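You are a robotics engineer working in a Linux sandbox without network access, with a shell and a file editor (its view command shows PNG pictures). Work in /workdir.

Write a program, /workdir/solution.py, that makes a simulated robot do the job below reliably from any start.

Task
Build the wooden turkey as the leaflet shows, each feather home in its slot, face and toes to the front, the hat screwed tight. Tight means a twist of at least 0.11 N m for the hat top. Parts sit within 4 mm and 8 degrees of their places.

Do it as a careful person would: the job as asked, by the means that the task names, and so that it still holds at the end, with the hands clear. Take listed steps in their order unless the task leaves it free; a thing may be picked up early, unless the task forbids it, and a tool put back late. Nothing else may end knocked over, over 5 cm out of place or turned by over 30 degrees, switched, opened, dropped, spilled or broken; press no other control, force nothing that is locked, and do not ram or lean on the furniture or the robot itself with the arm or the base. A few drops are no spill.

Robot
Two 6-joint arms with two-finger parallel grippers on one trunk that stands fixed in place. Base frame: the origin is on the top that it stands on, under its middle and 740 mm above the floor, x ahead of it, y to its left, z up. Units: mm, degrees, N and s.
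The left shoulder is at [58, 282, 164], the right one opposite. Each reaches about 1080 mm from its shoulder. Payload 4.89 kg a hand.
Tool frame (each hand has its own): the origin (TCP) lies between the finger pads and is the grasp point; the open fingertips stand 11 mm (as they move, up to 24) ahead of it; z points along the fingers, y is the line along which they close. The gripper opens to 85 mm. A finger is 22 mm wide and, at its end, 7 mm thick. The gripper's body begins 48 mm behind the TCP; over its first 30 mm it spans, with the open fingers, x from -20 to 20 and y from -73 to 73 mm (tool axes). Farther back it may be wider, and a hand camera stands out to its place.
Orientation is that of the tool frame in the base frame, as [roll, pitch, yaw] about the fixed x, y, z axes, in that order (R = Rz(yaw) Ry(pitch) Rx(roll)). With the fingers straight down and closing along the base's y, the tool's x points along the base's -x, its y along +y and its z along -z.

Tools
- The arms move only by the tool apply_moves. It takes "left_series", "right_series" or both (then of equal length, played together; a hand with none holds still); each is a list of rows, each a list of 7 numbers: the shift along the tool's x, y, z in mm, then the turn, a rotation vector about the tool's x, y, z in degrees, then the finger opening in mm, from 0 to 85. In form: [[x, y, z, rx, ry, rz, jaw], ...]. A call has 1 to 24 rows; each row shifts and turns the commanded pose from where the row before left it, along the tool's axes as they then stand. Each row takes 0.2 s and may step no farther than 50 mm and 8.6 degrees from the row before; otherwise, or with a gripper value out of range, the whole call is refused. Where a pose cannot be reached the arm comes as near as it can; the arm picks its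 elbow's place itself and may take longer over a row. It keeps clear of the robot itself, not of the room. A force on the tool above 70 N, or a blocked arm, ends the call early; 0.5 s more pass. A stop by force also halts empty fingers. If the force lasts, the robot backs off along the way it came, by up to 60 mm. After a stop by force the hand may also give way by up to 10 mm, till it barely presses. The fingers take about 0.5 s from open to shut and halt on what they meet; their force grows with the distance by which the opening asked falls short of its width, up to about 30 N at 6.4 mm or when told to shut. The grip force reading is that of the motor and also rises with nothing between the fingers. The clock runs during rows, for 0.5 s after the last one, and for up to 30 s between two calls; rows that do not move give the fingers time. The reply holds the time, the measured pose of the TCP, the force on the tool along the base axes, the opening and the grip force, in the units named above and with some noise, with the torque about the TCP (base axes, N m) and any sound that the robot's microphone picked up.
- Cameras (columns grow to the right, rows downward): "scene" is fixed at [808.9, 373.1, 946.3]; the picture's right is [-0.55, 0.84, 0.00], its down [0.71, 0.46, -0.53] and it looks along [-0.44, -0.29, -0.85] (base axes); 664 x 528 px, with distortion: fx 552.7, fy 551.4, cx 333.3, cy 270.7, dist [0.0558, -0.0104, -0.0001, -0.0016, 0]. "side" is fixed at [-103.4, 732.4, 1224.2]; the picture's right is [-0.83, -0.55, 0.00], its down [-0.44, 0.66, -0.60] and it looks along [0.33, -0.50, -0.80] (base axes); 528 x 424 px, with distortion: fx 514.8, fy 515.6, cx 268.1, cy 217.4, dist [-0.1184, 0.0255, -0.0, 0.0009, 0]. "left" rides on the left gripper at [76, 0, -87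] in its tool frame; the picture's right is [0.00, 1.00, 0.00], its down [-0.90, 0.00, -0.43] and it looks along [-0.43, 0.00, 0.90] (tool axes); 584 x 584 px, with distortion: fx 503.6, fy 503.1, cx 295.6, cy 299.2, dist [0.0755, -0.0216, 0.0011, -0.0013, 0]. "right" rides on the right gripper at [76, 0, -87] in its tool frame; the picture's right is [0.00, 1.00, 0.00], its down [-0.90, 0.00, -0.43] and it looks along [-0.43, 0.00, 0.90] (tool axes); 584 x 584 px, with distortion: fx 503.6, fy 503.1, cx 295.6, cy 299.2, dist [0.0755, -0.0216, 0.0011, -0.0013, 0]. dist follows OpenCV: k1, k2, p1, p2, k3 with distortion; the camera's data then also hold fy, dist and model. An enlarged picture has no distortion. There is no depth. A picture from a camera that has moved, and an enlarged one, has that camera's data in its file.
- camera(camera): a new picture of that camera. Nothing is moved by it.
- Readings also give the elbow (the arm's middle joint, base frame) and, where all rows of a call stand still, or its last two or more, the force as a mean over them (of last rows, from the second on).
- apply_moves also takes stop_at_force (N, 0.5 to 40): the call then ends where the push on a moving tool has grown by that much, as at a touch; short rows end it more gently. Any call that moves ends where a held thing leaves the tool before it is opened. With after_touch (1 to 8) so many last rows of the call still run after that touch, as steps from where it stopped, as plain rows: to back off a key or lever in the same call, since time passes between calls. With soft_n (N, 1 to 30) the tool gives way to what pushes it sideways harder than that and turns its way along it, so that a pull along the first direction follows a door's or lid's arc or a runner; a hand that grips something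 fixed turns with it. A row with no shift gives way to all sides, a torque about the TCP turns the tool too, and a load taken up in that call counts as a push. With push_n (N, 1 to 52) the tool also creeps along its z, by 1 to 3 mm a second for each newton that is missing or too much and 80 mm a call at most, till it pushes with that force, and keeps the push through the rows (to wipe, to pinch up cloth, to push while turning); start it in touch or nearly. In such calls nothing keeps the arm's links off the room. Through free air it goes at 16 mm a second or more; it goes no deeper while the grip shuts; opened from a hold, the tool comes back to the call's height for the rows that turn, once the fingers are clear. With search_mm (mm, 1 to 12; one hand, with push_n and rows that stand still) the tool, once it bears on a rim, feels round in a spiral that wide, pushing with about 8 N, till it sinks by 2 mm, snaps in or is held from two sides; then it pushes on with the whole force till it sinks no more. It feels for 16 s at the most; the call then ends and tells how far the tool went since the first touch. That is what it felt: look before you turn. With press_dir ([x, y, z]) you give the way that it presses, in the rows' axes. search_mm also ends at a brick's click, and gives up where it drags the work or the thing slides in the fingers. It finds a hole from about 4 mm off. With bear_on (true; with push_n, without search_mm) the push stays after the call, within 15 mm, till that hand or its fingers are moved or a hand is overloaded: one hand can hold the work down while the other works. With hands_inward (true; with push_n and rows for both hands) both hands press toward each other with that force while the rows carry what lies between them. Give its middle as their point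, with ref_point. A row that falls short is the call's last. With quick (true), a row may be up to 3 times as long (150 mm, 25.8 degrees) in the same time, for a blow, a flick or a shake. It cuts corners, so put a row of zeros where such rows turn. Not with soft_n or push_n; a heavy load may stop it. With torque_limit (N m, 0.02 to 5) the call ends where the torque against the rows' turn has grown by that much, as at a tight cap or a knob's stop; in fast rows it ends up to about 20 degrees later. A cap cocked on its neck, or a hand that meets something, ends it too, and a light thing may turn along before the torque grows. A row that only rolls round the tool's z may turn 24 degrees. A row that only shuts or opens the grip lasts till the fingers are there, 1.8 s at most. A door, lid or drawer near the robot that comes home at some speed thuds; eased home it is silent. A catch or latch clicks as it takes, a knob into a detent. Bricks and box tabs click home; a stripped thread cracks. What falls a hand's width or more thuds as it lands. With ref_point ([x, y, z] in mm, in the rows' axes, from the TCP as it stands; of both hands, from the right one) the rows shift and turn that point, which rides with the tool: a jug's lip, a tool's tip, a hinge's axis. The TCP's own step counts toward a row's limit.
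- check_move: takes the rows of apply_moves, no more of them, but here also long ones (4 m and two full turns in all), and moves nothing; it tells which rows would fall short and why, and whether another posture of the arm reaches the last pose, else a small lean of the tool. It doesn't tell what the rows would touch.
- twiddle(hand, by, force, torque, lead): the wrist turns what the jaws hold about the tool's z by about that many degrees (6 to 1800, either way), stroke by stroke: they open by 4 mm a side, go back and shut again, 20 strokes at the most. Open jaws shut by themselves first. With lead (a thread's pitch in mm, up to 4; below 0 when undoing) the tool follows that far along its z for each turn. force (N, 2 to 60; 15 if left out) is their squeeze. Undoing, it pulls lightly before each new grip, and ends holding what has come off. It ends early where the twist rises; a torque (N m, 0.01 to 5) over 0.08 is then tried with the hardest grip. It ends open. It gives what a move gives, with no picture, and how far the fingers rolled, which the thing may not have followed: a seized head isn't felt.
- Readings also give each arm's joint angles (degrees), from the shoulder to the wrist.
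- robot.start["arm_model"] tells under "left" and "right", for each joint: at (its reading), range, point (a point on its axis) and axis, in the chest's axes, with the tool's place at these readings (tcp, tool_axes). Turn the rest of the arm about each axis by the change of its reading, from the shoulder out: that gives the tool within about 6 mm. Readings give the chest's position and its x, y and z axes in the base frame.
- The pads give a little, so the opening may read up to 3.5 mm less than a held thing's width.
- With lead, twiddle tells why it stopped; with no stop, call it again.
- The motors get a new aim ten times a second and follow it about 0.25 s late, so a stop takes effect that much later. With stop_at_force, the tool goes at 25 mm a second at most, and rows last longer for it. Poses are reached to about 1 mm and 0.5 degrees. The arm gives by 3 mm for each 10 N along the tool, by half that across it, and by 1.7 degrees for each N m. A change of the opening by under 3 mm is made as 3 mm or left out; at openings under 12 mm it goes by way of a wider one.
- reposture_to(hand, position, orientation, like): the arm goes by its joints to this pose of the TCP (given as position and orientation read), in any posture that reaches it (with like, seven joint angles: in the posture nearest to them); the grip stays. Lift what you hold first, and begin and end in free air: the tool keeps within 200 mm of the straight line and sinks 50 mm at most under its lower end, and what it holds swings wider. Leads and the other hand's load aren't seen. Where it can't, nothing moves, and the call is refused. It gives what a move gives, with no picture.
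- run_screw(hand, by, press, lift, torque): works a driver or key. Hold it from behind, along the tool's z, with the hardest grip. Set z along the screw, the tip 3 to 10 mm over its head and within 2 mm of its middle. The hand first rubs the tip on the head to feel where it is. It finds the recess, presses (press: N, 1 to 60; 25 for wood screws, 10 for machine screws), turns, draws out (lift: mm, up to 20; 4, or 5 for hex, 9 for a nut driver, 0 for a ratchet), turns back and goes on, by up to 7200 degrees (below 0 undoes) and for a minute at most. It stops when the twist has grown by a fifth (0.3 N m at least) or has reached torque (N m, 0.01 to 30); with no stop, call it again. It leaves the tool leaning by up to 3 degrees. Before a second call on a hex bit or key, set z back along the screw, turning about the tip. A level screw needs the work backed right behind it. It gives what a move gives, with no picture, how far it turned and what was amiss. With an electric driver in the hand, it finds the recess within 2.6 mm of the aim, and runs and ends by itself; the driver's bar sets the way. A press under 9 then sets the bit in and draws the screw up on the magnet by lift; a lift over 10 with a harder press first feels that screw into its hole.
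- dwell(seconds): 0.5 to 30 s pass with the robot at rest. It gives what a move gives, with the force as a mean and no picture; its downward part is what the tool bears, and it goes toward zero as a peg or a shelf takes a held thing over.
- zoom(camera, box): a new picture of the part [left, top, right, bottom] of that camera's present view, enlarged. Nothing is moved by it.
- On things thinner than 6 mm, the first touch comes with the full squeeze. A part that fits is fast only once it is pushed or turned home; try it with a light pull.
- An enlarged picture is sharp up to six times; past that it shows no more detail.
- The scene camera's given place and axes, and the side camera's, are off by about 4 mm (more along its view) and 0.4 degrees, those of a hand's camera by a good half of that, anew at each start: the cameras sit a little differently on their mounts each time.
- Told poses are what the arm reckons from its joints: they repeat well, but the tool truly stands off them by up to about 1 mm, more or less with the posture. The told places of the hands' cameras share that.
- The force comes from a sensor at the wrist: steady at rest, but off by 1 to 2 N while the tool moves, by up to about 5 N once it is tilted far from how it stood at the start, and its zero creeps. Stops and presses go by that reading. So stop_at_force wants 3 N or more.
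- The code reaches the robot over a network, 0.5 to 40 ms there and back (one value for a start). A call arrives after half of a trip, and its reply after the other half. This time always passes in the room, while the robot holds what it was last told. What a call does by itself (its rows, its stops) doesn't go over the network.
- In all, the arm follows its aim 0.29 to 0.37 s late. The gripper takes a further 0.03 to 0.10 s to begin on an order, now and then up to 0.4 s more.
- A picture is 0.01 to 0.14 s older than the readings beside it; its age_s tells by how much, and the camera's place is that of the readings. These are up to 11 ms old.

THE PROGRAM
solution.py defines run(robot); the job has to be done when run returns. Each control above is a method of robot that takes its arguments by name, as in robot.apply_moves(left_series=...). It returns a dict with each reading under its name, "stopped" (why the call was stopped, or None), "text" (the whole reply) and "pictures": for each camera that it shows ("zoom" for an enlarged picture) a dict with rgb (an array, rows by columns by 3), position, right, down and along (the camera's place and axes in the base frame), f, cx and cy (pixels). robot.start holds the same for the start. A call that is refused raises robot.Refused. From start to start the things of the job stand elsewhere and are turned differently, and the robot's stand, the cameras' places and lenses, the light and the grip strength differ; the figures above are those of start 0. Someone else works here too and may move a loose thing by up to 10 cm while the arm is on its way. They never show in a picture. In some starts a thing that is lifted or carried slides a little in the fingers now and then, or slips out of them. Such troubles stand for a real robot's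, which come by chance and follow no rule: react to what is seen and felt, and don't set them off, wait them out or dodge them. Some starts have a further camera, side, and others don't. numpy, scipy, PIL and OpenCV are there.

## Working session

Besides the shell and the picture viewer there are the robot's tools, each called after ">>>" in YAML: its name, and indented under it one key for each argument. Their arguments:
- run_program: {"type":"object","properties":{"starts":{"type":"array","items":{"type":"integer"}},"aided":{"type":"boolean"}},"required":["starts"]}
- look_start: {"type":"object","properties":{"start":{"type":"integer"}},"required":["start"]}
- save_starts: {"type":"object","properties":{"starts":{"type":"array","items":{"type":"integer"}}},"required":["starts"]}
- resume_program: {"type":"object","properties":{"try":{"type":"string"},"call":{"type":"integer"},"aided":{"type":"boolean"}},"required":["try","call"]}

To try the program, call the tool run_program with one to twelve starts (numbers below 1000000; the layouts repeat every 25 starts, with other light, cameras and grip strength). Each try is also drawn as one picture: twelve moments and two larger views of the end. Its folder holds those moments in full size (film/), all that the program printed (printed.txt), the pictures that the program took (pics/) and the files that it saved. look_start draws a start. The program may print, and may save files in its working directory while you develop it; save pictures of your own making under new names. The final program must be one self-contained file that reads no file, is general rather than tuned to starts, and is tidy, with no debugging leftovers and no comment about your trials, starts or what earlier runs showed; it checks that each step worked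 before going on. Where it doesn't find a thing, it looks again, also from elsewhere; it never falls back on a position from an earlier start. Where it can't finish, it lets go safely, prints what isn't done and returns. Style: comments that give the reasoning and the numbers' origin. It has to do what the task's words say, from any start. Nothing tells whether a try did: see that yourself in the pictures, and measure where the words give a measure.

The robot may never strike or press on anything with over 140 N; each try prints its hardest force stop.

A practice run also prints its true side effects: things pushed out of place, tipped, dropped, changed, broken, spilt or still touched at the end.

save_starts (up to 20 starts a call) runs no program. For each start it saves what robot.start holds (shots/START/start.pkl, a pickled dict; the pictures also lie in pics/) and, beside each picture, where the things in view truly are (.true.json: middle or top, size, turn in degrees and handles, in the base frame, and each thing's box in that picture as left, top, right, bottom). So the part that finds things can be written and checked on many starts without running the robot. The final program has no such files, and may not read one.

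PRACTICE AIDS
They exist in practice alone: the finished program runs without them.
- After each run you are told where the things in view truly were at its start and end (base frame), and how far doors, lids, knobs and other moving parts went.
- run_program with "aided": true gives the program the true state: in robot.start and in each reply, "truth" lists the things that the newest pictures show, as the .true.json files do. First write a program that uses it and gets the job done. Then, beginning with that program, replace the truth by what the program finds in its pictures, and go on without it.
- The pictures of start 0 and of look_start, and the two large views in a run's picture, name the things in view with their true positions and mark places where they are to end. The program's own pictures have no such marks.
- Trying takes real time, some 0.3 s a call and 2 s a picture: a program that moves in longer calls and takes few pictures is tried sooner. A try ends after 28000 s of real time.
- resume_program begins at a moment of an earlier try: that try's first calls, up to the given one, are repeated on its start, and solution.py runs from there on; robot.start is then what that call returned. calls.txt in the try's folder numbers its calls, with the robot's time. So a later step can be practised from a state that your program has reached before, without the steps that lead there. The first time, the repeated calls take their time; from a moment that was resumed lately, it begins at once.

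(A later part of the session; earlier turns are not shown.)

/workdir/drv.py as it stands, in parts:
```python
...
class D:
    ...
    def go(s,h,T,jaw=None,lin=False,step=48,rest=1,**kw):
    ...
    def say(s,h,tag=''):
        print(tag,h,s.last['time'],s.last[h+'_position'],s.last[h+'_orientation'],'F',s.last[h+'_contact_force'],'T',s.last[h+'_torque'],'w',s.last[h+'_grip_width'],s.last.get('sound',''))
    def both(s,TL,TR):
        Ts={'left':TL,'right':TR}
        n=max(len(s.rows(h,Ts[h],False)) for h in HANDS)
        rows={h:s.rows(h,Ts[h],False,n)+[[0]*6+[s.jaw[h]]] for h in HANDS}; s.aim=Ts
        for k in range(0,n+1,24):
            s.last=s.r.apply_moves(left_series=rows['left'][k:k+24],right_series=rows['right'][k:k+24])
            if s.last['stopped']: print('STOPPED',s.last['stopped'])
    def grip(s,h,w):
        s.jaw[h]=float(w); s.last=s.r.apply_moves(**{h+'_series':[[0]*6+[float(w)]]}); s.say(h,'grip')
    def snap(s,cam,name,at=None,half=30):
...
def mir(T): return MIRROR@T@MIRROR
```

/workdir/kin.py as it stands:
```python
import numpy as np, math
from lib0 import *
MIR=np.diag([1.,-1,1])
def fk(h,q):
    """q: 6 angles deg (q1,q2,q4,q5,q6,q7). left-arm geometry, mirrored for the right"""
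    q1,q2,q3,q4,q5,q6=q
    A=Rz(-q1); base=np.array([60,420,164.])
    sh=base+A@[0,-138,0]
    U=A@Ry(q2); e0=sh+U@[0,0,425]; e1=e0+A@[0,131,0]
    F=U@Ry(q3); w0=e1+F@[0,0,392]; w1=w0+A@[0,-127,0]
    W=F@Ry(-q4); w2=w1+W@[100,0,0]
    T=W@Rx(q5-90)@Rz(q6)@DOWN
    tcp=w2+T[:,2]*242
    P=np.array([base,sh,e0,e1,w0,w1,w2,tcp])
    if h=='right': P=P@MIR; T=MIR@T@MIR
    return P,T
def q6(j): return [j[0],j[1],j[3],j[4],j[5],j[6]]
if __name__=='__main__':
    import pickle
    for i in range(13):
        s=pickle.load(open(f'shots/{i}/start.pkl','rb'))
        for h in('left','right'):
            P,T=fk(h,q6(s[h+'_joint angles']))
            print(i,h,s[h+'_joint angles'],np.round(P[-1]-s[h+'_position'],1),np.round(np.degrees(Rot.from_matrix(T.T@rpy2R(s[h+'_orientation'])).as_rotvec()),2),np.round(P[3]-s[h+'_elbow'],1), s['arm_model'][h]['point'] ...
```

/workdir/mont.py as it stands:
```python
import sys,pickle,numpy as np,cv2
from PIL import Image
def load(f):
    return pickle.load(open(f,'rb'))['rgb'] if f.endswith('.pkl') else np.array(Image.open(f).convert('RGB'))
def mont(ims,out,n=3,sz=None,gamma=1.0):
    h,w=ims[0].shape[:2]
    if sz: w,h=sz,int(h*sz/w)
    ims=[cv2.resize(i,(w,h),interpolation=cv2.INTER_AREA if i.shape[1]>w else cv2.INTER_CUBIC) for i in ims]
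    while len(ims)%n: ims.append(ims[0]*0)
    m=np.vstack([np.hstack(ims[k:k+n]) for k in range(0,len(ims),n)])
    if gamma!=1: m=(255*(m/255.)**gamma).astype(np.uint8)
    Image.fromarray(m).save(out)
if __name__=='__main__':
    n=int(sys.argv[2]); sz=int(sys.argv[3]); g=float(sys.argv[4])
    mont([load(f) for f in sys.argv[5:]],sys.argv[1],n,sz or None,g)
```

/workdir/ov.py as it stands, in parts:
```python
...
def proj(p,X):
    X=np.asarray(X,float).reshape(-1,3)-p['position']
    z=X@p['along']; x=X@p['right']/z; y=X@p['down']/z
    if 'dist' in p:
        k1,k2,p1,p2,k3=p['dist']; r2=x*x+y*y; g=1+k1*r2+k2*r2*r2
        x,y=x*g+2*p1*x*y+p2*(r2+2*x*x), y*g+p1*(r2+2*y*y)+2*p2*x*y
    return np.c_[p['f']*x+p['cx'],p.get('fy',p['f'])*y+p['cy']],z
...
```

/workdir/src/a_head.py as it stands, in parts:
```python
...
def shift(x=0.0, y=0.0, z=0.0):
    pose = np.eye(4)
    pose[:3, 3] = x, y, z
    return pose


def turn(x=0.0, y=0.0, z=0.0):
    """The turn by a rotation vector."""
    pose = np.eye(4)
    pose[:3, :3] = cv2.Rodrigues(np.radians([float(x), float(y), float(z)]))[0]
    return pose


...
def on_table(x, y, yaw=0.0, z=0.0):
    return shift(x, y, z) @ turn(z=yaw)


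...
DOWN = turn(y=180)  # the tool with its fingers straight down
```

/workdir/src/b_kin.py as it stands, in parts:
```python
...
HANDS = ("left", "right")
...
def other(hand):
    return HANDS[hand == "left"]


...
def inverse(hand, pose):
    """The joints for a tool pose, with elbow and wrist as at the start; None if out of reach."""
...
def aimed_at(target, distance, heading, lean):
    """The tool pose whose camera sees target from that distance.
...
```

>>> run_program:
  starts: [1,2,3,4,5,6,8,9,10,11,12]

```text
start 1: the program ran to its end; ended at 19 s after 19 calls; force stops 0; side effects: none; picture: runs/009_start1/film.png
truly, at the start (base frame, mm): turkey stand middle [505.0, 82.0, 81.0], turned -170.0 degrees; red feather middle [331.0, 230.0, 75.0], turned -87.0 degrees; orange feather middle [322.0, 398.0, 75.0], turned -87.0 degrees; yellow feather middle [391.0, 318.0, 75.0], turned -87.0 degrees; green feather middle [328.0, 286.0, 75.0], turned -87.0 degrees; yellow feather middle [394.0, 262.0, 75.0], turned -87.0 degrees; orange feather middle [325.0, 342.0, 75.0], turned -87.0 degrees; red feather middle [388.0, 374.0, 75.0], turned -87.0 degrees; purple feather middle [391.0, -187.0, 51.0], turned -106.0 degrees; cream feather middle [336.0, -147.0, 51.0], turned -106.0 degrees; blue feather middle [404.0, -141.0, 51.0], turned -106.0 degrees; blue feather middle [349.0, -101.0, 51.0], turned -106.0 degrees; cream feather middle [378.0, -234.0, 51.0], turned -106.0 degrees; purple feather middle [323.0, -193.0, 51.0], turned -106.0 degrees; orange feet middle [226.0, -10.0, 5.0], turned -148.0 degrees; turkey body middle [128.0, -128.0, 28.0], turned -113.0 degrees
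truly, at the end (base frame, mm): turkey stand middle [505.0, 82.0, 81.0], turned -170.0 degrees; red feather middle [331.0, 230.0, 75.0], turned -87.0 degrees; orange feather middle [322.0, 398.0, 75.0], turned -87.0 degrees; yellow feather middle [391.0, 318.0, 75.0], turned -87.0 degrees; green feather middle [328.0, 286.0, 75.0], turned -87.0 degrees; yellow feather middle [394.0, 262.0, 75.0], turned -87.0 degrees; orange feather middle [325.0, 342.0, 75.0], turned -87.0 degrees; red feather middle [388.0, 374.0, 75.0], turned -87.0 degrees; purple feather middle [391.0, -187.0, 51.0], turned -106.0 degrees; cream feather middle [336.0, -147.0, 51.0], turned -106.0 degrees; blue feather middle [404.0, -141.0, 51.0], turned -106.0 degrees; blue feather middle [349.0, -101.0, 51.0], turned -106.0 degrees; cream feather middle [378.0, -234.0, 51.0], turned -106.0 degrees; purple feather middle [323.0, -193.0, 51.0], turned -106.0 degrees; orange feet middle [226.0, -10.0, 5.0], turned -148.0 degrees; turkey body middle [128.0, -128.0, 28.0], turned -113.0 degrees

start 2: the program ran to its end; ended at 20 s after 19 calls; force stops 0; side effects: none; picture: runs/009_start2/film.png
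truly, at the start (base frame, mm): turkey stand middle [368.0, -88.0, 81.0], turned 12.0 degrees; red feather middle [310.0, 103.0, 75.0], turned -73.0 degrees; orange feather middle [262.0, 264.0, 75.0], turned -73.0 degrees; yellow feather middle [348.0, 202.0, 75.0], turned -73.0 degrees; green feather middle [294.0, 157.0, 75.0], turned -73.0 degrees; yellow feather middle [364.0, 149.0, 75.0], turned -73.0 degrees; orange feather middle [278.0, 211.0, 75.0], turned -73.0 degrees; red feather middle [332.0, 256.0, 75.0], turned -73.0 degrees; purple feather middle [402.0, -397.0, 51.0], turned -90.0 degrees; cream feather middle [338.0, -373.0, 51.0], turned -90.0 degrees; blue feather middle [402.0, -349.0, 51.0], turned -90.0 degrees; blue feather middle [338.0, -325.0, 51.0], turned -90.0 degrees; cream feather middle [402.0, -445.0, 51.0], turned -90.0 degrees; purple feather middle [338.0, -421.0, 51.0], turned -90.0 degrees; orange feet middle [161.0, -72.0, 5.0], turned 155.0 degrees; turkey body middle [250.0, -430.0, 28.0], turned -121.0 degrees
truly, at the end (base frame, mm): turkey stand middle [368.0, -88.0, 81.0], turned 12.0 degrees; red feather middle [310.0, 103.0, 75.0], turned -73.0 degrees; orange feather middle [262.0, 264.0, 75.0], turned -73.0 degrees; yellow feather middle [348.0, 202.0, 75.0], turned -73.0 degrees; green feather middle [294.0, 157.0, 75.0], turned -73.0 degrees; yellow feather middle [364.0, 149.0, 75.0], turned -73.0 degrees; orange feather middle [278.0, 211.0, 75.0], turned -73.0 degrees; red feather middle [332.0, 256.0, 75.0], turned -73.0 degrees; purple feather middle [402.0, -397.0, 51.0], turned -90.0 degrees; cream feather middle [338.0, -373.0, 51.0], turned -90.0 degrees; blue feather middle [402.0, -349.0,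 51.0], turned -90.0 degrees; blue feather middle [338.0, -325.0, 51.0], turned -90.0 degrees; cream feather middle [402.0, -445.0, 51.0], turned -90.0 degrees; purple feather middle [338.0, -421.0, 51.0], turned -90.0 degrees; orange feet middle [161.0, -72.0, 5.0], turned 155.0 degrees; turkey body middle [250.0, -430.0, 28.0], turned -121.0 degrees

start 3: the program ran to its end; ended at 20 s after 19 calls; force stops 0; side effects: none; picture: runs/009_start3/film.png
truly, at the start (base frame, mm): turkey stand middle [190.0, 20.0, 81.0], turned -90.0 degrees; red feather middle [275.0, 169.0, 75.0], turned -88.0 degrees; orange feather middle [271.0, 337.0, 75.0], turned -88.0 degrees; yellow feather middle [337.0, 255.0, 75.0], turned -88.0 degrees; green feather middle [274.0, 225.0, 75.0], turned -88.0 degrees; yellow feather middle [338.0, 199.0, 75.0], turned -88.0 degrees; orange feather middle [272.0, 281.0, 75.0], turned -88.0 degrees; red feather middle [336.0, 311.0, 75.0], turned -88.0 degrees; purple feather middle [328.0, -201.0, 51.0], turned -89.0 degrees; cream feather middle [264.0, -178.0, 51.0], turned -89.0 degrees; blue feather middle [327.0, -153.0, 51.0], turned -89.0 degrees; blue feather middle [263.0, -130.0, 51.0], turned -89.0 degrees; cream feather middle [329.0, -249.0, 51.0], turned -89.0 degrees; purple feather middle [265.0, -226.0, 51.0], turned -89.0 degrees; orange feet middle [-5.0, 137.0, 5.0], turned -5.0 degrees; turkey body middle [194.0, -263.0, 28.0], turned 171.0 degrees
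truly, at the end (base frame, mm): turkey stand middle [190.0, 20.0, 81.0], turned -90.0 degrees; red feather middle [275.0, 169.0, 75.0], turned -88.0 degrees; orange feather middle [271.0, 337.0, 75.0], turned -88.0 degrees; yellow feather middle [337.0, 255.0, 75.0], turned -88.0 degrees; green feather middle [274.0, 225.0, 75.0], turned -88.0 degrees; yellow feather middle [338.0, 199.0, 75.0], turned -88.0 degrees; orange feather middle [272.0, 281.0, 75.0], turned -88.0 degrees; red feather middle [336.0, 311.0, 75.0], turned -88.0 degrees; purple feather middle [328.0, -201.0, 51.0], turned -89.0 degrees; cream feather middle [264.0, -178.0, 51.0], turned -89.0 degrees; blue feather middle [327.0, -153.0, 51.0], turned -89.0 degrees; blue feather middle [263.0, -130.0, 51.0], turned -89.0 degrees; cream feather middle [329.0, -249.0, 51.0], turned -89.0 degrees; purple feather middle [265.0, -226.0, 51.0], turned -89.0 degrees; orange feet middle [-5.0, 137.0, 5.0], turned -5.0 degrees; turkey body middle [194.0, -263.0, 28.0], turned 171.0 degrees

start 4: the program ran to its end; ended at 20 s after 19 calls; force stops 0; side effects: none; picture: runs/009_start4/film.png
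truly, at the start (base frame, mm): turkey stand middle [225.0, -118.0, 81.0], turned -170.0 degrees; red feather middle [248.0, 60.0, 75.0], turned -104.0 degrees; orange feather middle [288.0, 223.0, 75.0], turned -104.0 degrees; yellow feather middle [330.0, 126.0, 75.0], turned -104.0 degrees; green feather middle [261.0, 114.0, 75.0], turned -104.0 degrees; yellow feather middle [316.0, 72.0, 75.0], turned -104.0 degrees; orange feather middle [275.0, 168.0, 75.0], turned -104.0 degrees; red feather middle [343.0, 180.0, 75.0], turned -104.0 degrees; purple feather middle [311.0, -344.0, 51.0], turned -83.0 degrees; cream feather middle [244.0, -328.0, 51.0], turned -83.0 degrees; blue feather middle [305.0, -296.0, 51.0], turned -83.0 degrees; blue feather middle [238.0, -280.0, 51.0], turned -83.0 degrees; cream feather middle [317.0, -391.0, 51.0], turned -83.0 degrees; purple feather middle [250.0, -376.0, 51.0], turned -83.0 degrees; orange feet middle [482.0, -29.0, 5.0], turned -105.0 degrees; turkey body middle [386.0, -536.0, 28.0], turned 106.0 degrees
truly, at the end (base frame, mm): turkey stand middle [225.0, -118.0, 81.0], turned -170.0 degrees; red feather middle [248.0, 60.0, 75.0], turned -104.0 degrees; orange feather middle [288.0, 223.0, 75.0], turned -104.0 degrees; yellow feather middle [330.0, 126.0, 75.0], turned -104.0 degrees; green feather middle [261.0, 114.0, 75.0], turned -104.0 degrees; yellow feather middle [316.0, 72.0, 75.0], turned -104.0 degrees; orange feather middle [275.0, 168.0, 75.0], turned -104.0 degrees; red feather middle [343.0, 180.0, 75.0], turned -104.0 degrees; purple feather middle [311.0, -344.0, 51.0], turned -83.0 degrees; cream feather middle [244.0, -328.0, 51.0], turned -83.0 degrees; blue feather middle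 [305.0, -296.0, 51.0], turned -83.0 degrees; blue feather middle [238.0, -280.0, 51.0], turned -83.0 degrees; cream feather middle [317.0, -391.0, 51.0], turned -83.0 degrees; purple feather middle [250.0, -376.0, 51.0], turned -83.0 degrees; orange feet middle [482.0, -29.0, 5.0], turned -105.0 degrees; turkey body middle [386.0, -536.0, 28.0], turned 106.0 degrees

start 5: the program ran to its end; ended at 20 s after 19 calls; force stops 0; side effects: none; picture: runs/009_start5/film.png
truly, at the start (base frame, mm): turkey stand middle [168.0, 63.0, 81.0], turned -92.0 degrees; red feather middle [261.0, 248.0, 75.0], turned -104.0 degrees; orange feather middle [302.0, 411.0, 75.0], turned -104.0 degrees; yellow feather middle [344.0, 314.0, 75.0], turned -104.0 degrees; green feather middle [275.0, 302.0, 75.0], turned -104.0 degrees; yellow feather middle [330.0, 259.0, 75.0], turned -104.0 degrees; orange feather middle [288.0, 356.0, 75.0], turned -104.0 degrees; red feather middle [357.0, 368.0, 75.0], turned -104.0 degrees; purple feather middle [370.0, -241.0, 51.0], turned -93.0 degrees; cream feather middle [307.0, -214.0, 51.0], turned -93.0 degrees; blue feather middle [373.0, -193.0, 51.0], turned -93.0 degrees; blue feather middle [310.0, -166.0, 51.0], turned -93.0 degrees; cream feather middle [368.0, -289.0, 51.0], turned -93.0 degrees; purple feather middle [305.0, -262.0, 51.0], turned -93.0 degrees; orange feet middle [101.0, -156.0, 5.0], turned 35.0 degrees; turkey body middle [233.0, -108.0, 28.0], turned -101.0 degrees
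truly, at the end (base frame, mm): turkey stand middle [168.0, 63.0, 81.0], turned -92.0 degrees; red feather middle [261.0, 248.0, 75.0], turned -104.0 degrees; orange feather middle [302.0, 411.0, 75.0], turned -104.0 degrees; yellow feather middle [344.0, 314.0, 75.0], turned -104.0 degrees; green feather middle [275.0, 302.0, 75.0], turned -104.0 degrees; yellow feather middle [330.0, 259.0, 75.0], turned -104.0 degrees; orange feather middle [288.0, 356.0, 75.0], turned -104.0 degrees; red feather middle [357.0, 368.0, 75.0], turned -104.0 degrees; purple feather middle [370.0, -241.0, 51.0], turned -93.0 degrees; cream feather middle [307.0, -214.0, 51.0], turned -93.0 degrees; blue feather middle [373.0, -193.0, 51.0], turned -93.0 degrees; blue feather middle [310.0, -166.0, 51.0], turned -93.0 degrees; cream feather middle [368.0, -289.0, 51.0], turned -93.0 degrees; purple feather middle [305.0, -262.0, 51.0], turned -93.0 degrees; orange feet middle [101.0, -156.0, 5.0], turned 35.0 degrees; turkey body middle [233.0, -108.0, 28.0], turned -101.0 degrees

start 6: the program ran to its end; ended at 19 s after 19 calls; force stops 0; side effects: none; picture: runs/009_start6/film.png
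truly, at the start (base frame, mm): turkey stand middle [367.0, -1.0, 81.0], turned 96.0 degrees; red feather middle [331.0, 165.0, 75.0], turned -95.0 degrees; orange feather middle [347.0, 332.0, 75.0], turned -95.0 degrees; yellow feather middle [403.0, 242.0, 75.0], turned -95.0 degrees; green feather middle [337.0, 221.0, 75.0], turned -95.0 degrees; yellow feather middle [398.0, 187.0, 75.0], turned -95.0 degrees; orange feather middle [342.0, 276.0, 75.0], turned -95.0 degrees; red feather middle [408.0, 298.0, 75.0], turned -95.0 degrees; purple feather middle [332.0, -238.0, 51.0], turned -74.0 degrees; cream feather middle [264.0, -232.0, 51.0], turned -74.0 degrees; blue feather middle [319.0, -192.0, 51.0], turned -74.0 degrees; blue feather middle [251.0, -186.0, 51.0], turned -74.0 degrees; cream feather middle [345.0, -284.0, 51.0], turned -74.0 degrees; purple feather middle [277.0, -279.0, 51.0], turned -74.0 degrees; orange feet middle [142.0, 27.0, 5.0], turned -120.0 degrees; turkey body middle [36.0, -200.0, 28.0], turned -126.0 degrees
truly, at the end (base frame, mm): turkey stand middle [367.0, -1.0, 81.0], turned 96.0 degrees; red feather middle [331.0, 165.0, 75.0], turned -95.0 degrees; orange feather middle [347.0, 332.0, 75.0], turned -95.0 degrees; yellow feather middle [403.0, 242.0, 75.0], turned -95.0 degrees; green feather middle [337.0, 221.0, 75.0], turned -95.0 degrees; yellow feather middle [398.0, 187.0, 75.0], turned -95.0 degrees; orange feather middle [342.0, 276.0, 75.0], turned -95.0 degrees; red feather middle [408.0, 298.0, 75.0], turned -95.0 degrees; purple feather middle [332.0, -238.0, 51.0], turned -74.0 degrees; cream feather middle [264.0, -232.0, 51.0], turned -74.0 degrees; blue feather middle [319.0, -192.0, 51.0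], turned -74.0 degrees; blue feather middle [251.0, -186.0, 51.0], turned -74.0 degrees; cream feather middle [345.0, -284.0, 51.0], turned -74.0 degrees; purple feather middle [277.0, -279.0, 51.0], turned -74.0 degrees; orange feet middle [142.0, 27.0, 5.0], turned -120.0 degrees; turkey body middle [36.0, -200.0, 28.0], turned -126.0 degrees

start 8: the program ran to its end; ended at 20 s after 19 calls; force stops 0; side effects: none; picture: runs/009_start8/film.png
truly, at the start (base frame, mm): turkey stand middle [231.0, -34.0, 81.0], turned -171.0 degrees; red feather middle [333.0, 168.0, 75.0], turned -115.0 degrees; orange feather middle [404.0, 320.0, 75.0], turned -115.0 degrees; yellow feather middle [426.0, 217.0, 75.0], turned -115.0 degrees; green feather middle [357.0, 219.0, 75.0], turned -115.0 degrees; yellow feather middle [403.0, 166.0, 75.0], turned -115.0 degrees; orange feather middle [380.0, 270.0, 75.0], turned -115.0 degrees; red feather middle [450.0, 268.0, 75.0], turned -115.0 degrees; purple feather middle [342.0, -306.0, 51.0], turned -62.0 degrees; cream feather middle [274.0, -315.0, 51.0], turned -62.0 degrees; blue feather middle [319.0, -263.0, 51.0], turned -62.0 degrees; blue feather middle [251.0, -272.0, 51.0], turned -62.0 degrees; cream feather middle [365.0, -348.0, 51.0], turned -62.0 degrees; purple feather middle [297.0, -357.0, 51.0], turned -62.0 degrees; orange feet middle [156.0, -214.0, 5.0], turned 171.0 degrees; turkey body middle [429.0, -102.0, 28.0], turned 170.0 degrees
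truly, at the end (base frame, mm): turkey stand middle [231.0, -34.0, 81.0], turned -171.0 degrees; red feather middle [333.0, 168.0, 75.0], turned -115.0 degrees; orange feather middle [404.0, 320.0, 75.0], turned -115.0 degrees; yellow feather middle [426.0, 217.0, 75.0], turned -115.0 degrees; green feather middle [357.0, 219.0, 75.0], turned -115.0 degrees; yellow feather middle [403.0, 166.0, 75.0], turned -115.0 degrees; orange feather middle [380.0, 270.0, 75.0], turned -115.0 degrees; red feather middle [450.0, 268.0, 75.0], turned -115.0 degrees; purple feather middle [342.0, -306.0, 51.0], turned -62.0 degrees; cream feather middle [274.0, -315.0, 51.0], turned -62.0 degrees; blue feather middle [319.0, -263.0, 51.0], turned -62.0 degrees; blue feather middle [251.0, -272.0, 51.0], turned -62.0 degrees; cream feather middle [365.0, -348.0, 51.0], turned -62.0 degrees; purple feather middle [297.0, -357.0, 51.0], turned -62.0 degrees; orange feet middle [156.0, -214.0, 5.0], turned 171.0 degrees; turkey body middle [429.0, -102.0, 28.0], turned 170.0 degrees

start 9: the program ran to its end; ended at 20 s after 19 calls; force stops 0; side effects: none; picture: runs/009_start9/film.png
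truly, at the start (base frame, mm): turkey stand middle [267.0, 78.0, 81.0], turned -85.0 degrees; red feather middle [419.0, 232.0, 75.0], turned -86.0 degrees; orange feather middle [409.0, 400.0, 75.0], turned -86.0 degrees; yellow feather middle [478.0, 320.0, 75.0], turned -86.0 degrees; green feather middle [416.0, 288.0, 75.0], turned -86.0 degrees; yellow feather middle [482.0, 264.0, 75.0], turned -86.0 degrees; orange feather middle [412.0, 344.0, 75.0], turned -86.0 degrees; red feather middle [474.0, 376.0, 75.0], turned -86.0 degrees; purple feather middle [378.0, -244.0, 51.0], turned -96.0 degrees; cream feather middle [317.0, -214.0, 51.0], turned -96.0 degrees; blue feather middle [383.0, -196.0, 51.0], turned -96.0 degrees; blue feather middle [322.0, -166.0, 51.0], turned -96.0 degrees; cream feather middle [373.0, -292.0, 51.0], turned -96.0 degrees; purple feather middle [312.0, -261.0, 51.0], turned -96.0 degrees; orange feet middle [439.0, 4.0, 5.0], turned 92.0 degrees; turkey body middle [209.0, -167.0, 28.0], turned -95.0 degrees
truly, at the end (base frame, mm): turkey stand middle [267.0, 78.0, 81.0], turned -85.0 degrees; red feather middle [419.0, 232.0, 75.0], turned -86.0 degrees; orange feather middle [409.0, 400.0, 75.0], turned -86.0 degrees; yellow feather middle [478.0, 320.0, 75.0], turned -86.0 degrees; green feather middle [416.0, 288.0, 75.0], turned -86.0 degrees; yellow feather middle [482.0, 264.0, 75.0], turned -86.0 degrees; orange feather middle [412.0, 344.0, 75.0], turned -86.0 degrees; red feather middle [474.0, 376.0, 75.0], turned -86.0 degrees; purple feather middle [378.0, -244.0, 51.0], turned -96.0 degrees; cream feather middle [317.0, -214.0, 51.0], turned -96.0 degrees; blue feather middle [383.0, -196.0, 51.0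], turned -96.0 degrees; blue feather middle [322.0, -166.0, 51.0], turned -96.0 degrees; cream feather middle [373.0, -292.0, 51.0], turned -96.0 degrees; purple feather middle [312.0, -261.0, 51.0], turned -96.0 degrees; orange feet middle [439.0, 4.0, 5.0], turned 92.0 degrees; turkey body middle [209.0, -167.0, 28.0], turned -95.0 degrees

start 10: the program ran to its end; ended at 20 s after 19 calls; force stops 0; side effects: none; picture: runs/009_start10/film.png
truly, at the start (base frame, mm): turkey stand middle [290.0, -30.0, 81.0], turned -90.0 degrees; red feather middle [334.0, 164.0, 75.0], turned -111.0 degrees; orange feather middle [394.0, 321.0, 75.0], turned -111.0 degrees; yellow feather middle [424.0, 219.0, 75.0], turned -111.0 degrees; green feather middle [354.0, 216.0, 75.0], turned -111.0 degrees; yellow feather middle [403.0, 167.0, 75.0], turned -111.0 degrees; orange feather middle [374.0, 268.0, 75.0], turned -111.0 degrees; red feather middle [444.0, 271.0, 75.0], turned -111.0 degrees; purple feather middle [403.0, -282.0, 51.0], turned -78.0 degrees; cream feather middle [336.0, -272.0, 51.0], turned -78.0 degrees; blue feather middle [394.0, -235.0, 51.0], turned -78.0 degrees; blue feather middle [326.0, -225.0, 51.0], turned -78.0 degrees; cream feather middle [413.0, -329.0, 51.0], turned -78.0 degrees; purple feather middle [346.0, -319.0, 51.0], turned -78.0 degrees; orange feet middle [277.0, -454.0, 5.0], turned -89.0 degrees; turkey body middle [493.0, -24.0, 28.0], turned -10.0 degrees
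truly, at the end (base frame, mm): turkey stand middle [290.0, -30.0, 81.0], turned -90.0 degrees; red feather middle [334.0, 164.0, 75.0], turned -111.0 degrees; orange feather middle [394.0, 321.0, 75.0], turned -111.0 degrees; yellow feather middle [424.0, 219.0, 75.0], turned -111.0 degrees; green feather middle [354.0, 216.0, 75.0], turned -111.0 degrees; yellow feather middle [403.0, 167.0, 75.0], turned -111.0 degrees; orange feather middle [374.0, 268.0, 75.0], turned -111.0 degrees; red feather middle [444.0, 271.0, 75.0], turned -111.0 degrees; purple feather middle [403.0, -282.0, 51.0], turned -78.0 degrees; cream feather middle [336.0, -272.0, 51.0], turned -78.0 degrees; blue feather middle [394.0, -235.0, 51.0], turned -78.0 degrees; blue feather middle [326.0, -225.0, 51.0], turned -78.0 degrees; cream feather middle [413.0, -329.0, 51.0], turned -78.0 degrees; purple feather middle [346.0, -319.0, 51.0], turned -78.0 degrees; orange feet middle [277.0, -454.0, 5.0], turned -89.0 degrees; turkey body middle [493.0, -24.0, 28.0], turned -10.0 degrees

start 11: the program ran to its end; ended at 20 s after 19 calls; force stops 0; side effects: none; picture: runs/009_start11/film.png
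truly, at the start (base frame, mm): turkey stand middle [301.0, 118.0, 81.0], turned -90.0 degrees; red feather middle [345.0, 275.0, 75.0], turned -89.0 degrees; orange feather middle [343.0, 443.0, 75.0], turned -89.0 degrees; yellow feather middle [408.0, 359.0, 75.0], turned -89.0 degrees; green feather middle [344.0, 331.0, 75.0], turned -89.0 degrees; yellow feather middle [408.0, 303.0, 75.0], turned -89.0 degrees; orange feather middle [343.0, 387.0, 75.0], turned -89.0 degrees; red feather middle [407.0, 415.0, 75.0], turned -89.0 degrees; purple feather middle [397.0, -105.0, 51.0], turned -90.0 degrees; cream feather middle [333.0, -81.0, 51.0], turned -90.0 degrees; blue feather middle [397.0, -57.0, 51.0], turned -90.0 degrees; blue feather middle [332.0, -33.0, 51.0], turned -90.0 degrees; cream feather middle [397.0, -153.0, 51.0], turned -90.0 degrees; purple feather middle [333.0, -129.0, 51.0], turned -90.0 degrees; orange feet middle [178.0, -52.0, 5.0], turned -118.0 degrees; turkey body middle [524.0, 118.0, 28.0], turned 25.0 degrees
truly, at the end (base frame, mm): turkey stand middle [301.0, 118.0, 81.0], turned -90.0 degrees; red feather middle [345.0, 275.0, 75.0], turned -89.0 degrees; orange feather middle [343.0, 443.0, 75.0], turned -89.0 degrees; yellow feather middle [408.0, 359.0, 75.0], turned -89.0 degrees; green feather middle [344.0, 331.0, 75.0], turned -89.0 degrees; yellow feather middle [408.0, 303.0, 75.0], turned -89.0 degrees; orange feather middle [343.0, 387.0, 75.0], turned -89.0 degrees; red feather middle [407.0, 415.0, 75.0], turned -89.0 degrees; purple feather middle [397.0, -105.0, 51.0], turned -90.0 degrees; cream feather middle [333.0, -81.0, 51.0], turned -90.0 degrees; blue feather middle [397.0, -57.0, 51.0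], turned -90.0 degrees; blue feather middle [332.0, -33.0, 51.0], turned -90.0 degrees; cream feather middle [397.0, -153.0, 51.0], turned -90.0 degrees; purple feather middle [333.0, -129.0, 51.0], turned -90.0 degrees; orange feet middle [178.0, -52.0, 5.0], turned -118.0 degrees; turkey body middle [524.0, 118.0, 28.0], turned 25.0 degrees

start 12: the program ran to its end; ended at 21 s after 19 calls; force stops 0; side effects: none; picture: runs/009_start12/film.png
truly, at the start (base frame, mm): turkey stand middle [399.0, -123.0, 81.0], turned 89.0 degrees; red feather middle [309.0, 93.0, 75.0], turned -124.0 degrees; orange feather middle [404.0, 231.0, 75.0], turned -124.0 degrees; yellow feather middle [410.0, 126.0, 75.0], turned -124.0 degrees; green feather middle [341.0, 139.0, 75.0], turned -124.0 degrees; yellow feather middle [378.0, 80.0, 75.0], turned -124.0 degrees; orange feather middle [373.0, 185.0, 75.0], turned -124.0 degrees; red feather middle [441.0, 172.0, 75.0], turned -124.0 degrees; purple feather middle [391.0, -437.0, 51.0], turned -80.0 degrees; cream feather middle [324.0, -425.0, 51.0], turned -80.0 degrees; blue feather middle [383.0, -390.0, 51.0], turned -80.0 degrees; blue feather middle [315.0, -378.0, 51.0], turned -80.0 degrees; cream feather middle [400.0, -485.0, 51.0], turned -80.0 degrees; purple feather middle [332.0, -472.0, 51.0], turned -80.0 degrees; orange feet middle [139.0, -294.0, 5.0], turned -1.0 degrees; turkey body middle [200.0, -190.0, 28.0], turned -161.0 degrees
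truly, at the end (base frame, mm): turkey stand middle [399.0, -123.0, 81.0], turned 89.0 degrees; red feather middle [309.0, 93.0, 75.0], turned -124.0 degrees; orange feather middle [404.0, 231.0, 75.0], turned -124.0 degrees; yellow feather middle [410.0, 126.0, 75.0], turned -124.0 degrees; green feather middle [341.0, 139.0, 75.0], turned -124.0 degrees; yellow feather middle [378.0, 80.0, 75.0], turned -124.0 degrees; orange feather middle [373.0, 185.0, 75.0], turned -124.0 degrees; red feather middle [441.0, 172.0, 75.0], turned -124.0 degrees; purple feather middle [391.0, -437.0, 51.0], turned -80.0 degrees; cream feather middle [324.0, -425.0, 51.0], turned -80.0 degrees; blue feather middle [383.0, -390.0, 51.0], turned -80.0 degrees; blue feather middle [315.0, -378.0, 51.0], turned -80.0 degrees; cream feather middle [400.0, -485.0, 51.0], turned -80.0 degrees; purple feather middle [332.0, -472.0, 51.0], turned -80.0 degrees; orange feet middle [139.0, -294.0, 5.0], turned -1.0 degrees; turkey body middle [200.0, -190.0, 28.0], turned -161.0 degrees
```

```bash
cd /workdir; cat > t3.py <<'EOF'
from ov import *
from mont import mont
import sys,glob
def ortho(ps,z,res=1.5):
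    xs=np.arange(-150,660,res); ys=np.arange(-650,750,res)
    G=np.stack(np.meshgrid(xs,ys,indexing='ij'),-1); G=np.concatenate([G,np.full(G.shape[:2]+(1,),z)],-1)
    best=np.zeros(G.shape[:2]); out=np.zeros(G.shape[:2]+(3,),np.uint8)
    for p in ps:
        uv,d=proj(p,G); uv=uv.reshape(G.shape[:2]+(2,)).astype(np.float32)
        im=cv2.remap(p['rgb'],uv[...,0],uv[...,1],cv2.INTER_LINEAR)
        ok=(uv>0).all(-1)&(uv<583).all(-1)&((uv[...,1]<370)|(np.abs(uv[...,0]-292)<160))
        v=G-p['position']; w=ok*(-v[...,2]/np.linalg.norm(v,axis=-1))
        out[w>best]=im[w>best]; best=np.maximum(best,w)
    for x in range(-100,700,100): cv2.line(out,(0,int((x+150)/res)),(out.shape[1],int((x+150)/res)),(0,255,255),1); cv2.putText(out,str(x),(2,int((x+150)/res)-2),0,0.4,(0,255,255))
    for y in range(-600,800,100): cv2.line(out,(int((y+650)/res),0),(int((y+650)/res),out.shape[0]),(0,255,255),1); cv2.putText(out,str(y),(int((y+650)/res)+2,10),0,0.4,(0,255,255))
    return out
mont([ortho([pickle.load(open(f,'rb')) for f in sorted(glob.glob(f'runs/009_start{s}/*.pkl'))],15.) for s in sys.argv[1:]],'v/a.png',2,None,0.8)
EOF
python3 t3.py 1 4 5 10
```

```text
(no output)
```

View /workdir/v/a.png

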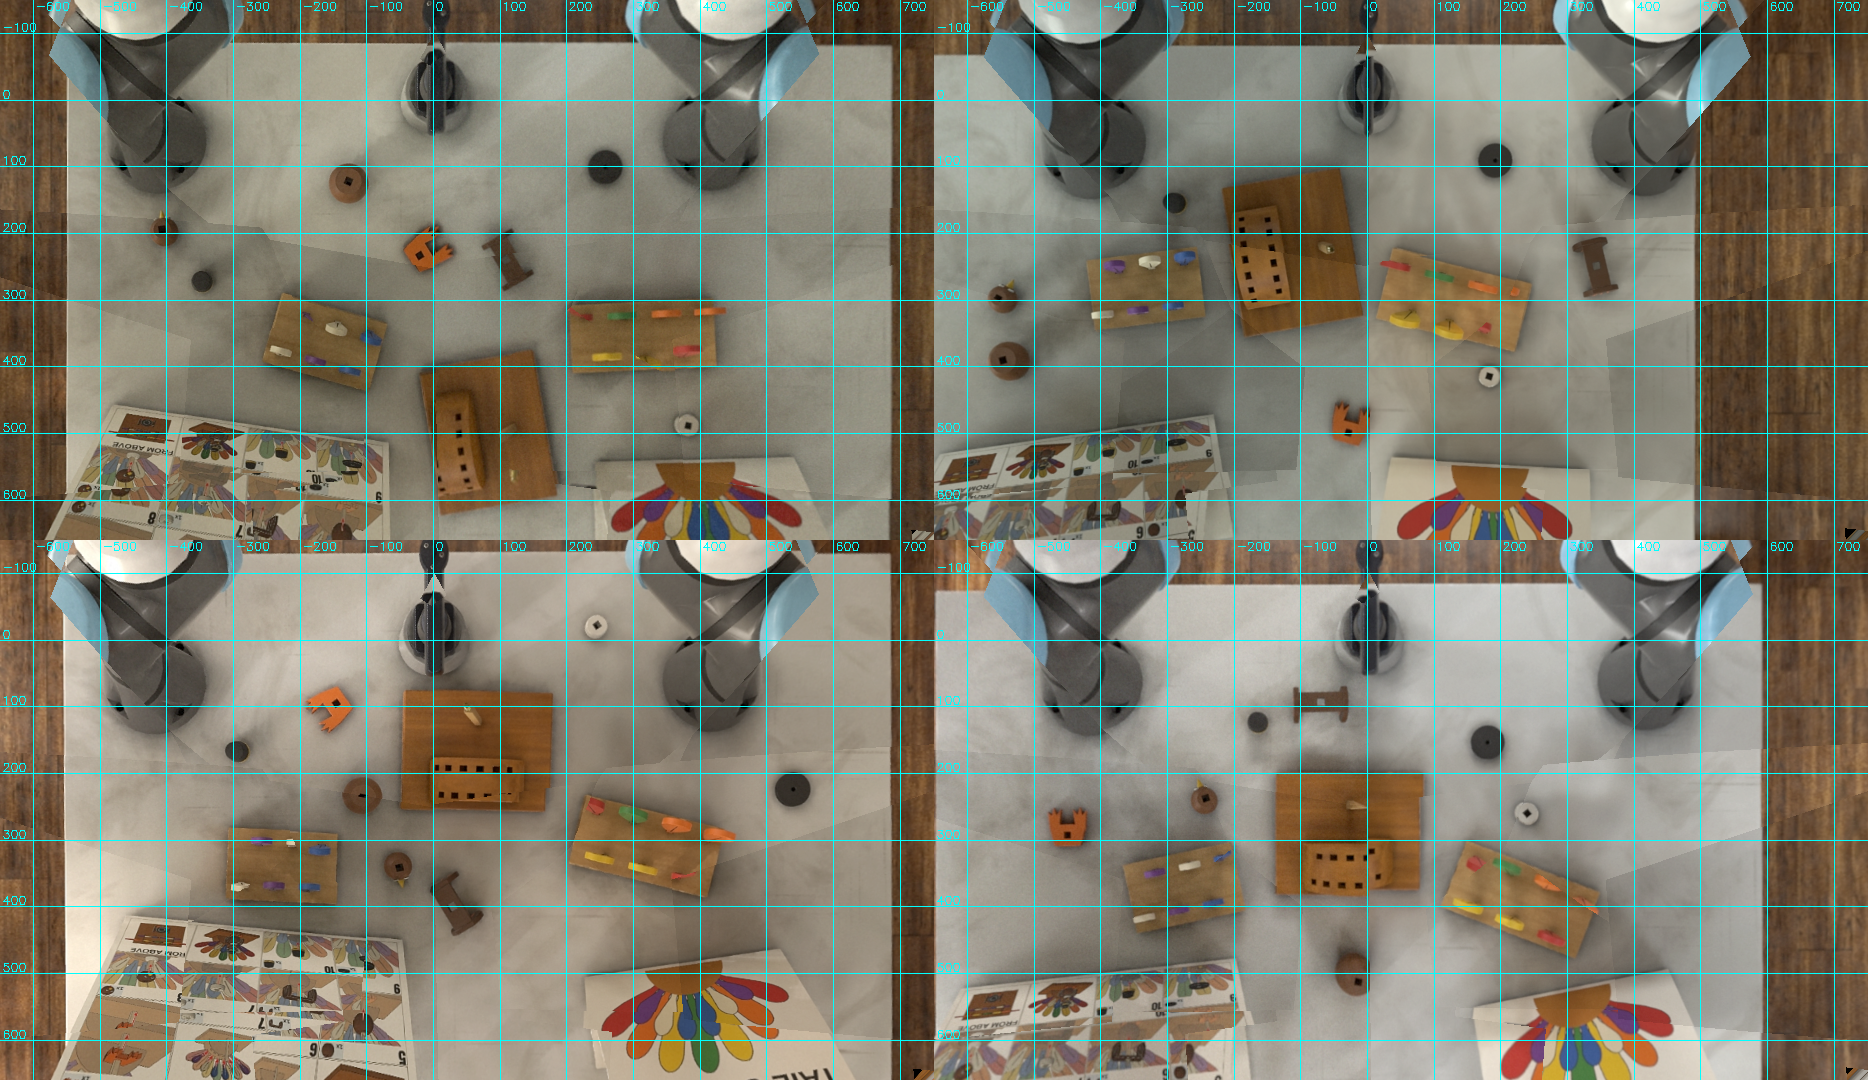

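```bash
cd /workdir; cat src/a_head.py src/b_kin.py drv.py > solution.py; cat >> solution.py <<'EOF'
def run(robot):
    d=D(robot); d.quiet=1
    x=robot.start['left_position'][0]
    if abs(x-554.9)<2: jobs=[('head','left',340,-53,20,-10),('wings','left',397,35,45,25+90-90),('body','right',233,-108,34,0)]
    elif abs(x-385.9)<2: jobs=[('feet','left',482,-29,18,-15),('collar','left',415,181,24,0)]
    else: jobs=[('hat','left',123,-165,28,-45),('brim','right',153,180,22,45)]
    up={}
    for h in HANDS:
        T=d.aim[h].copy(); T[2,3]=450; up[h]=T
    d.both(up['left'],up['right'])
    park=on_table(420,380,0,450)@DOWN
    d.both(park,mir(park))
    for name,h,x,y,z,yaw in jobs:
        f=(lambda T:T) if h=='left' else mir
        g=mir if h=='left' else (lambda T:T)
        o=other(h)
        d.go(h,on_table(x,y,yaw,400)@DOWN,jaw=85)
        d.go(h,aimed_at([x,y,20],330,yaw,0),rest=3); d.snap(h,name+'_top',[x,y,20],50)
        d.go(h,on_table(x,y,yaw,260)@DOWN)
        d.go(h,on_table(x,y,yaw,z+60)@DOWN,lin=True,rest=3); d.snap(h,name+'_hover')
        d.go(h,on_table(x,y,yaw,z)@DOWN,lin=True,stop_at_force=8); d.say(h)
        G=d.aim[h]
        d.grip(h,0); d.snap(h,name+'_grip')
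        d.go(h,on_table(x,y,yaw,300)@DOWN,lin=True)
        S=on_table(380,60,0,400)@DOWN
        d.go(h,f(S),rest=3); d.say(h); d.snap(h,name+'_held')
        c=f(S)[:3,3]-[0,0,10]
        d.go(o,f(aimed_at([380,60,390],330,90,90)),rest=3); d.snap(o,name+'_side0',c,50)
        if name in('head','collar','hat'): d.snap(o,name+'_grip0',c+[0,0,70],110)
        d.go(h,f(on_table(380,60,-90,400)@DOWN),rest=3); d.snap(o,name+'_side1',c,50)
        if name in('head','collar','hat'): d.snap(o,name+'_grip1',c+[0,0,70],110)
        d.go(h,f(on_table(380,60,-90,400)@turn(y=-60)@DOWN),rest=3); d.snap(o,name+'_under',c,50)
        d.go(h,f(S)); d.go(o,g(park))
        d.go(h,on_table(x,y,yaw,300)@DOWN); d.go(h,shift(z=0.5)@G,lin=True); d.grip(h,85); d.go(h,on_table(x,y,yaw,400)@DOWN,lin=True)
        d.go(h,f(park))
EOF
python3 - <<'EOF'
import sys; sys.path.insert(0,'/workdir')
from solution import *
np.set_printoptions(suppress=True,precision=1)
print(inverse('right',aimed_at([380,60,390],330,90,90)),inverse('left',on_table(380,60,-90,400)@turn(y=-60)@DOWN))
EOF
```

```text
[ -16.9  -25.4  111.1   54.3   30.3 -125.2] [  2.9 -22.4 118.9 101.6  30.1 -84.2]
```

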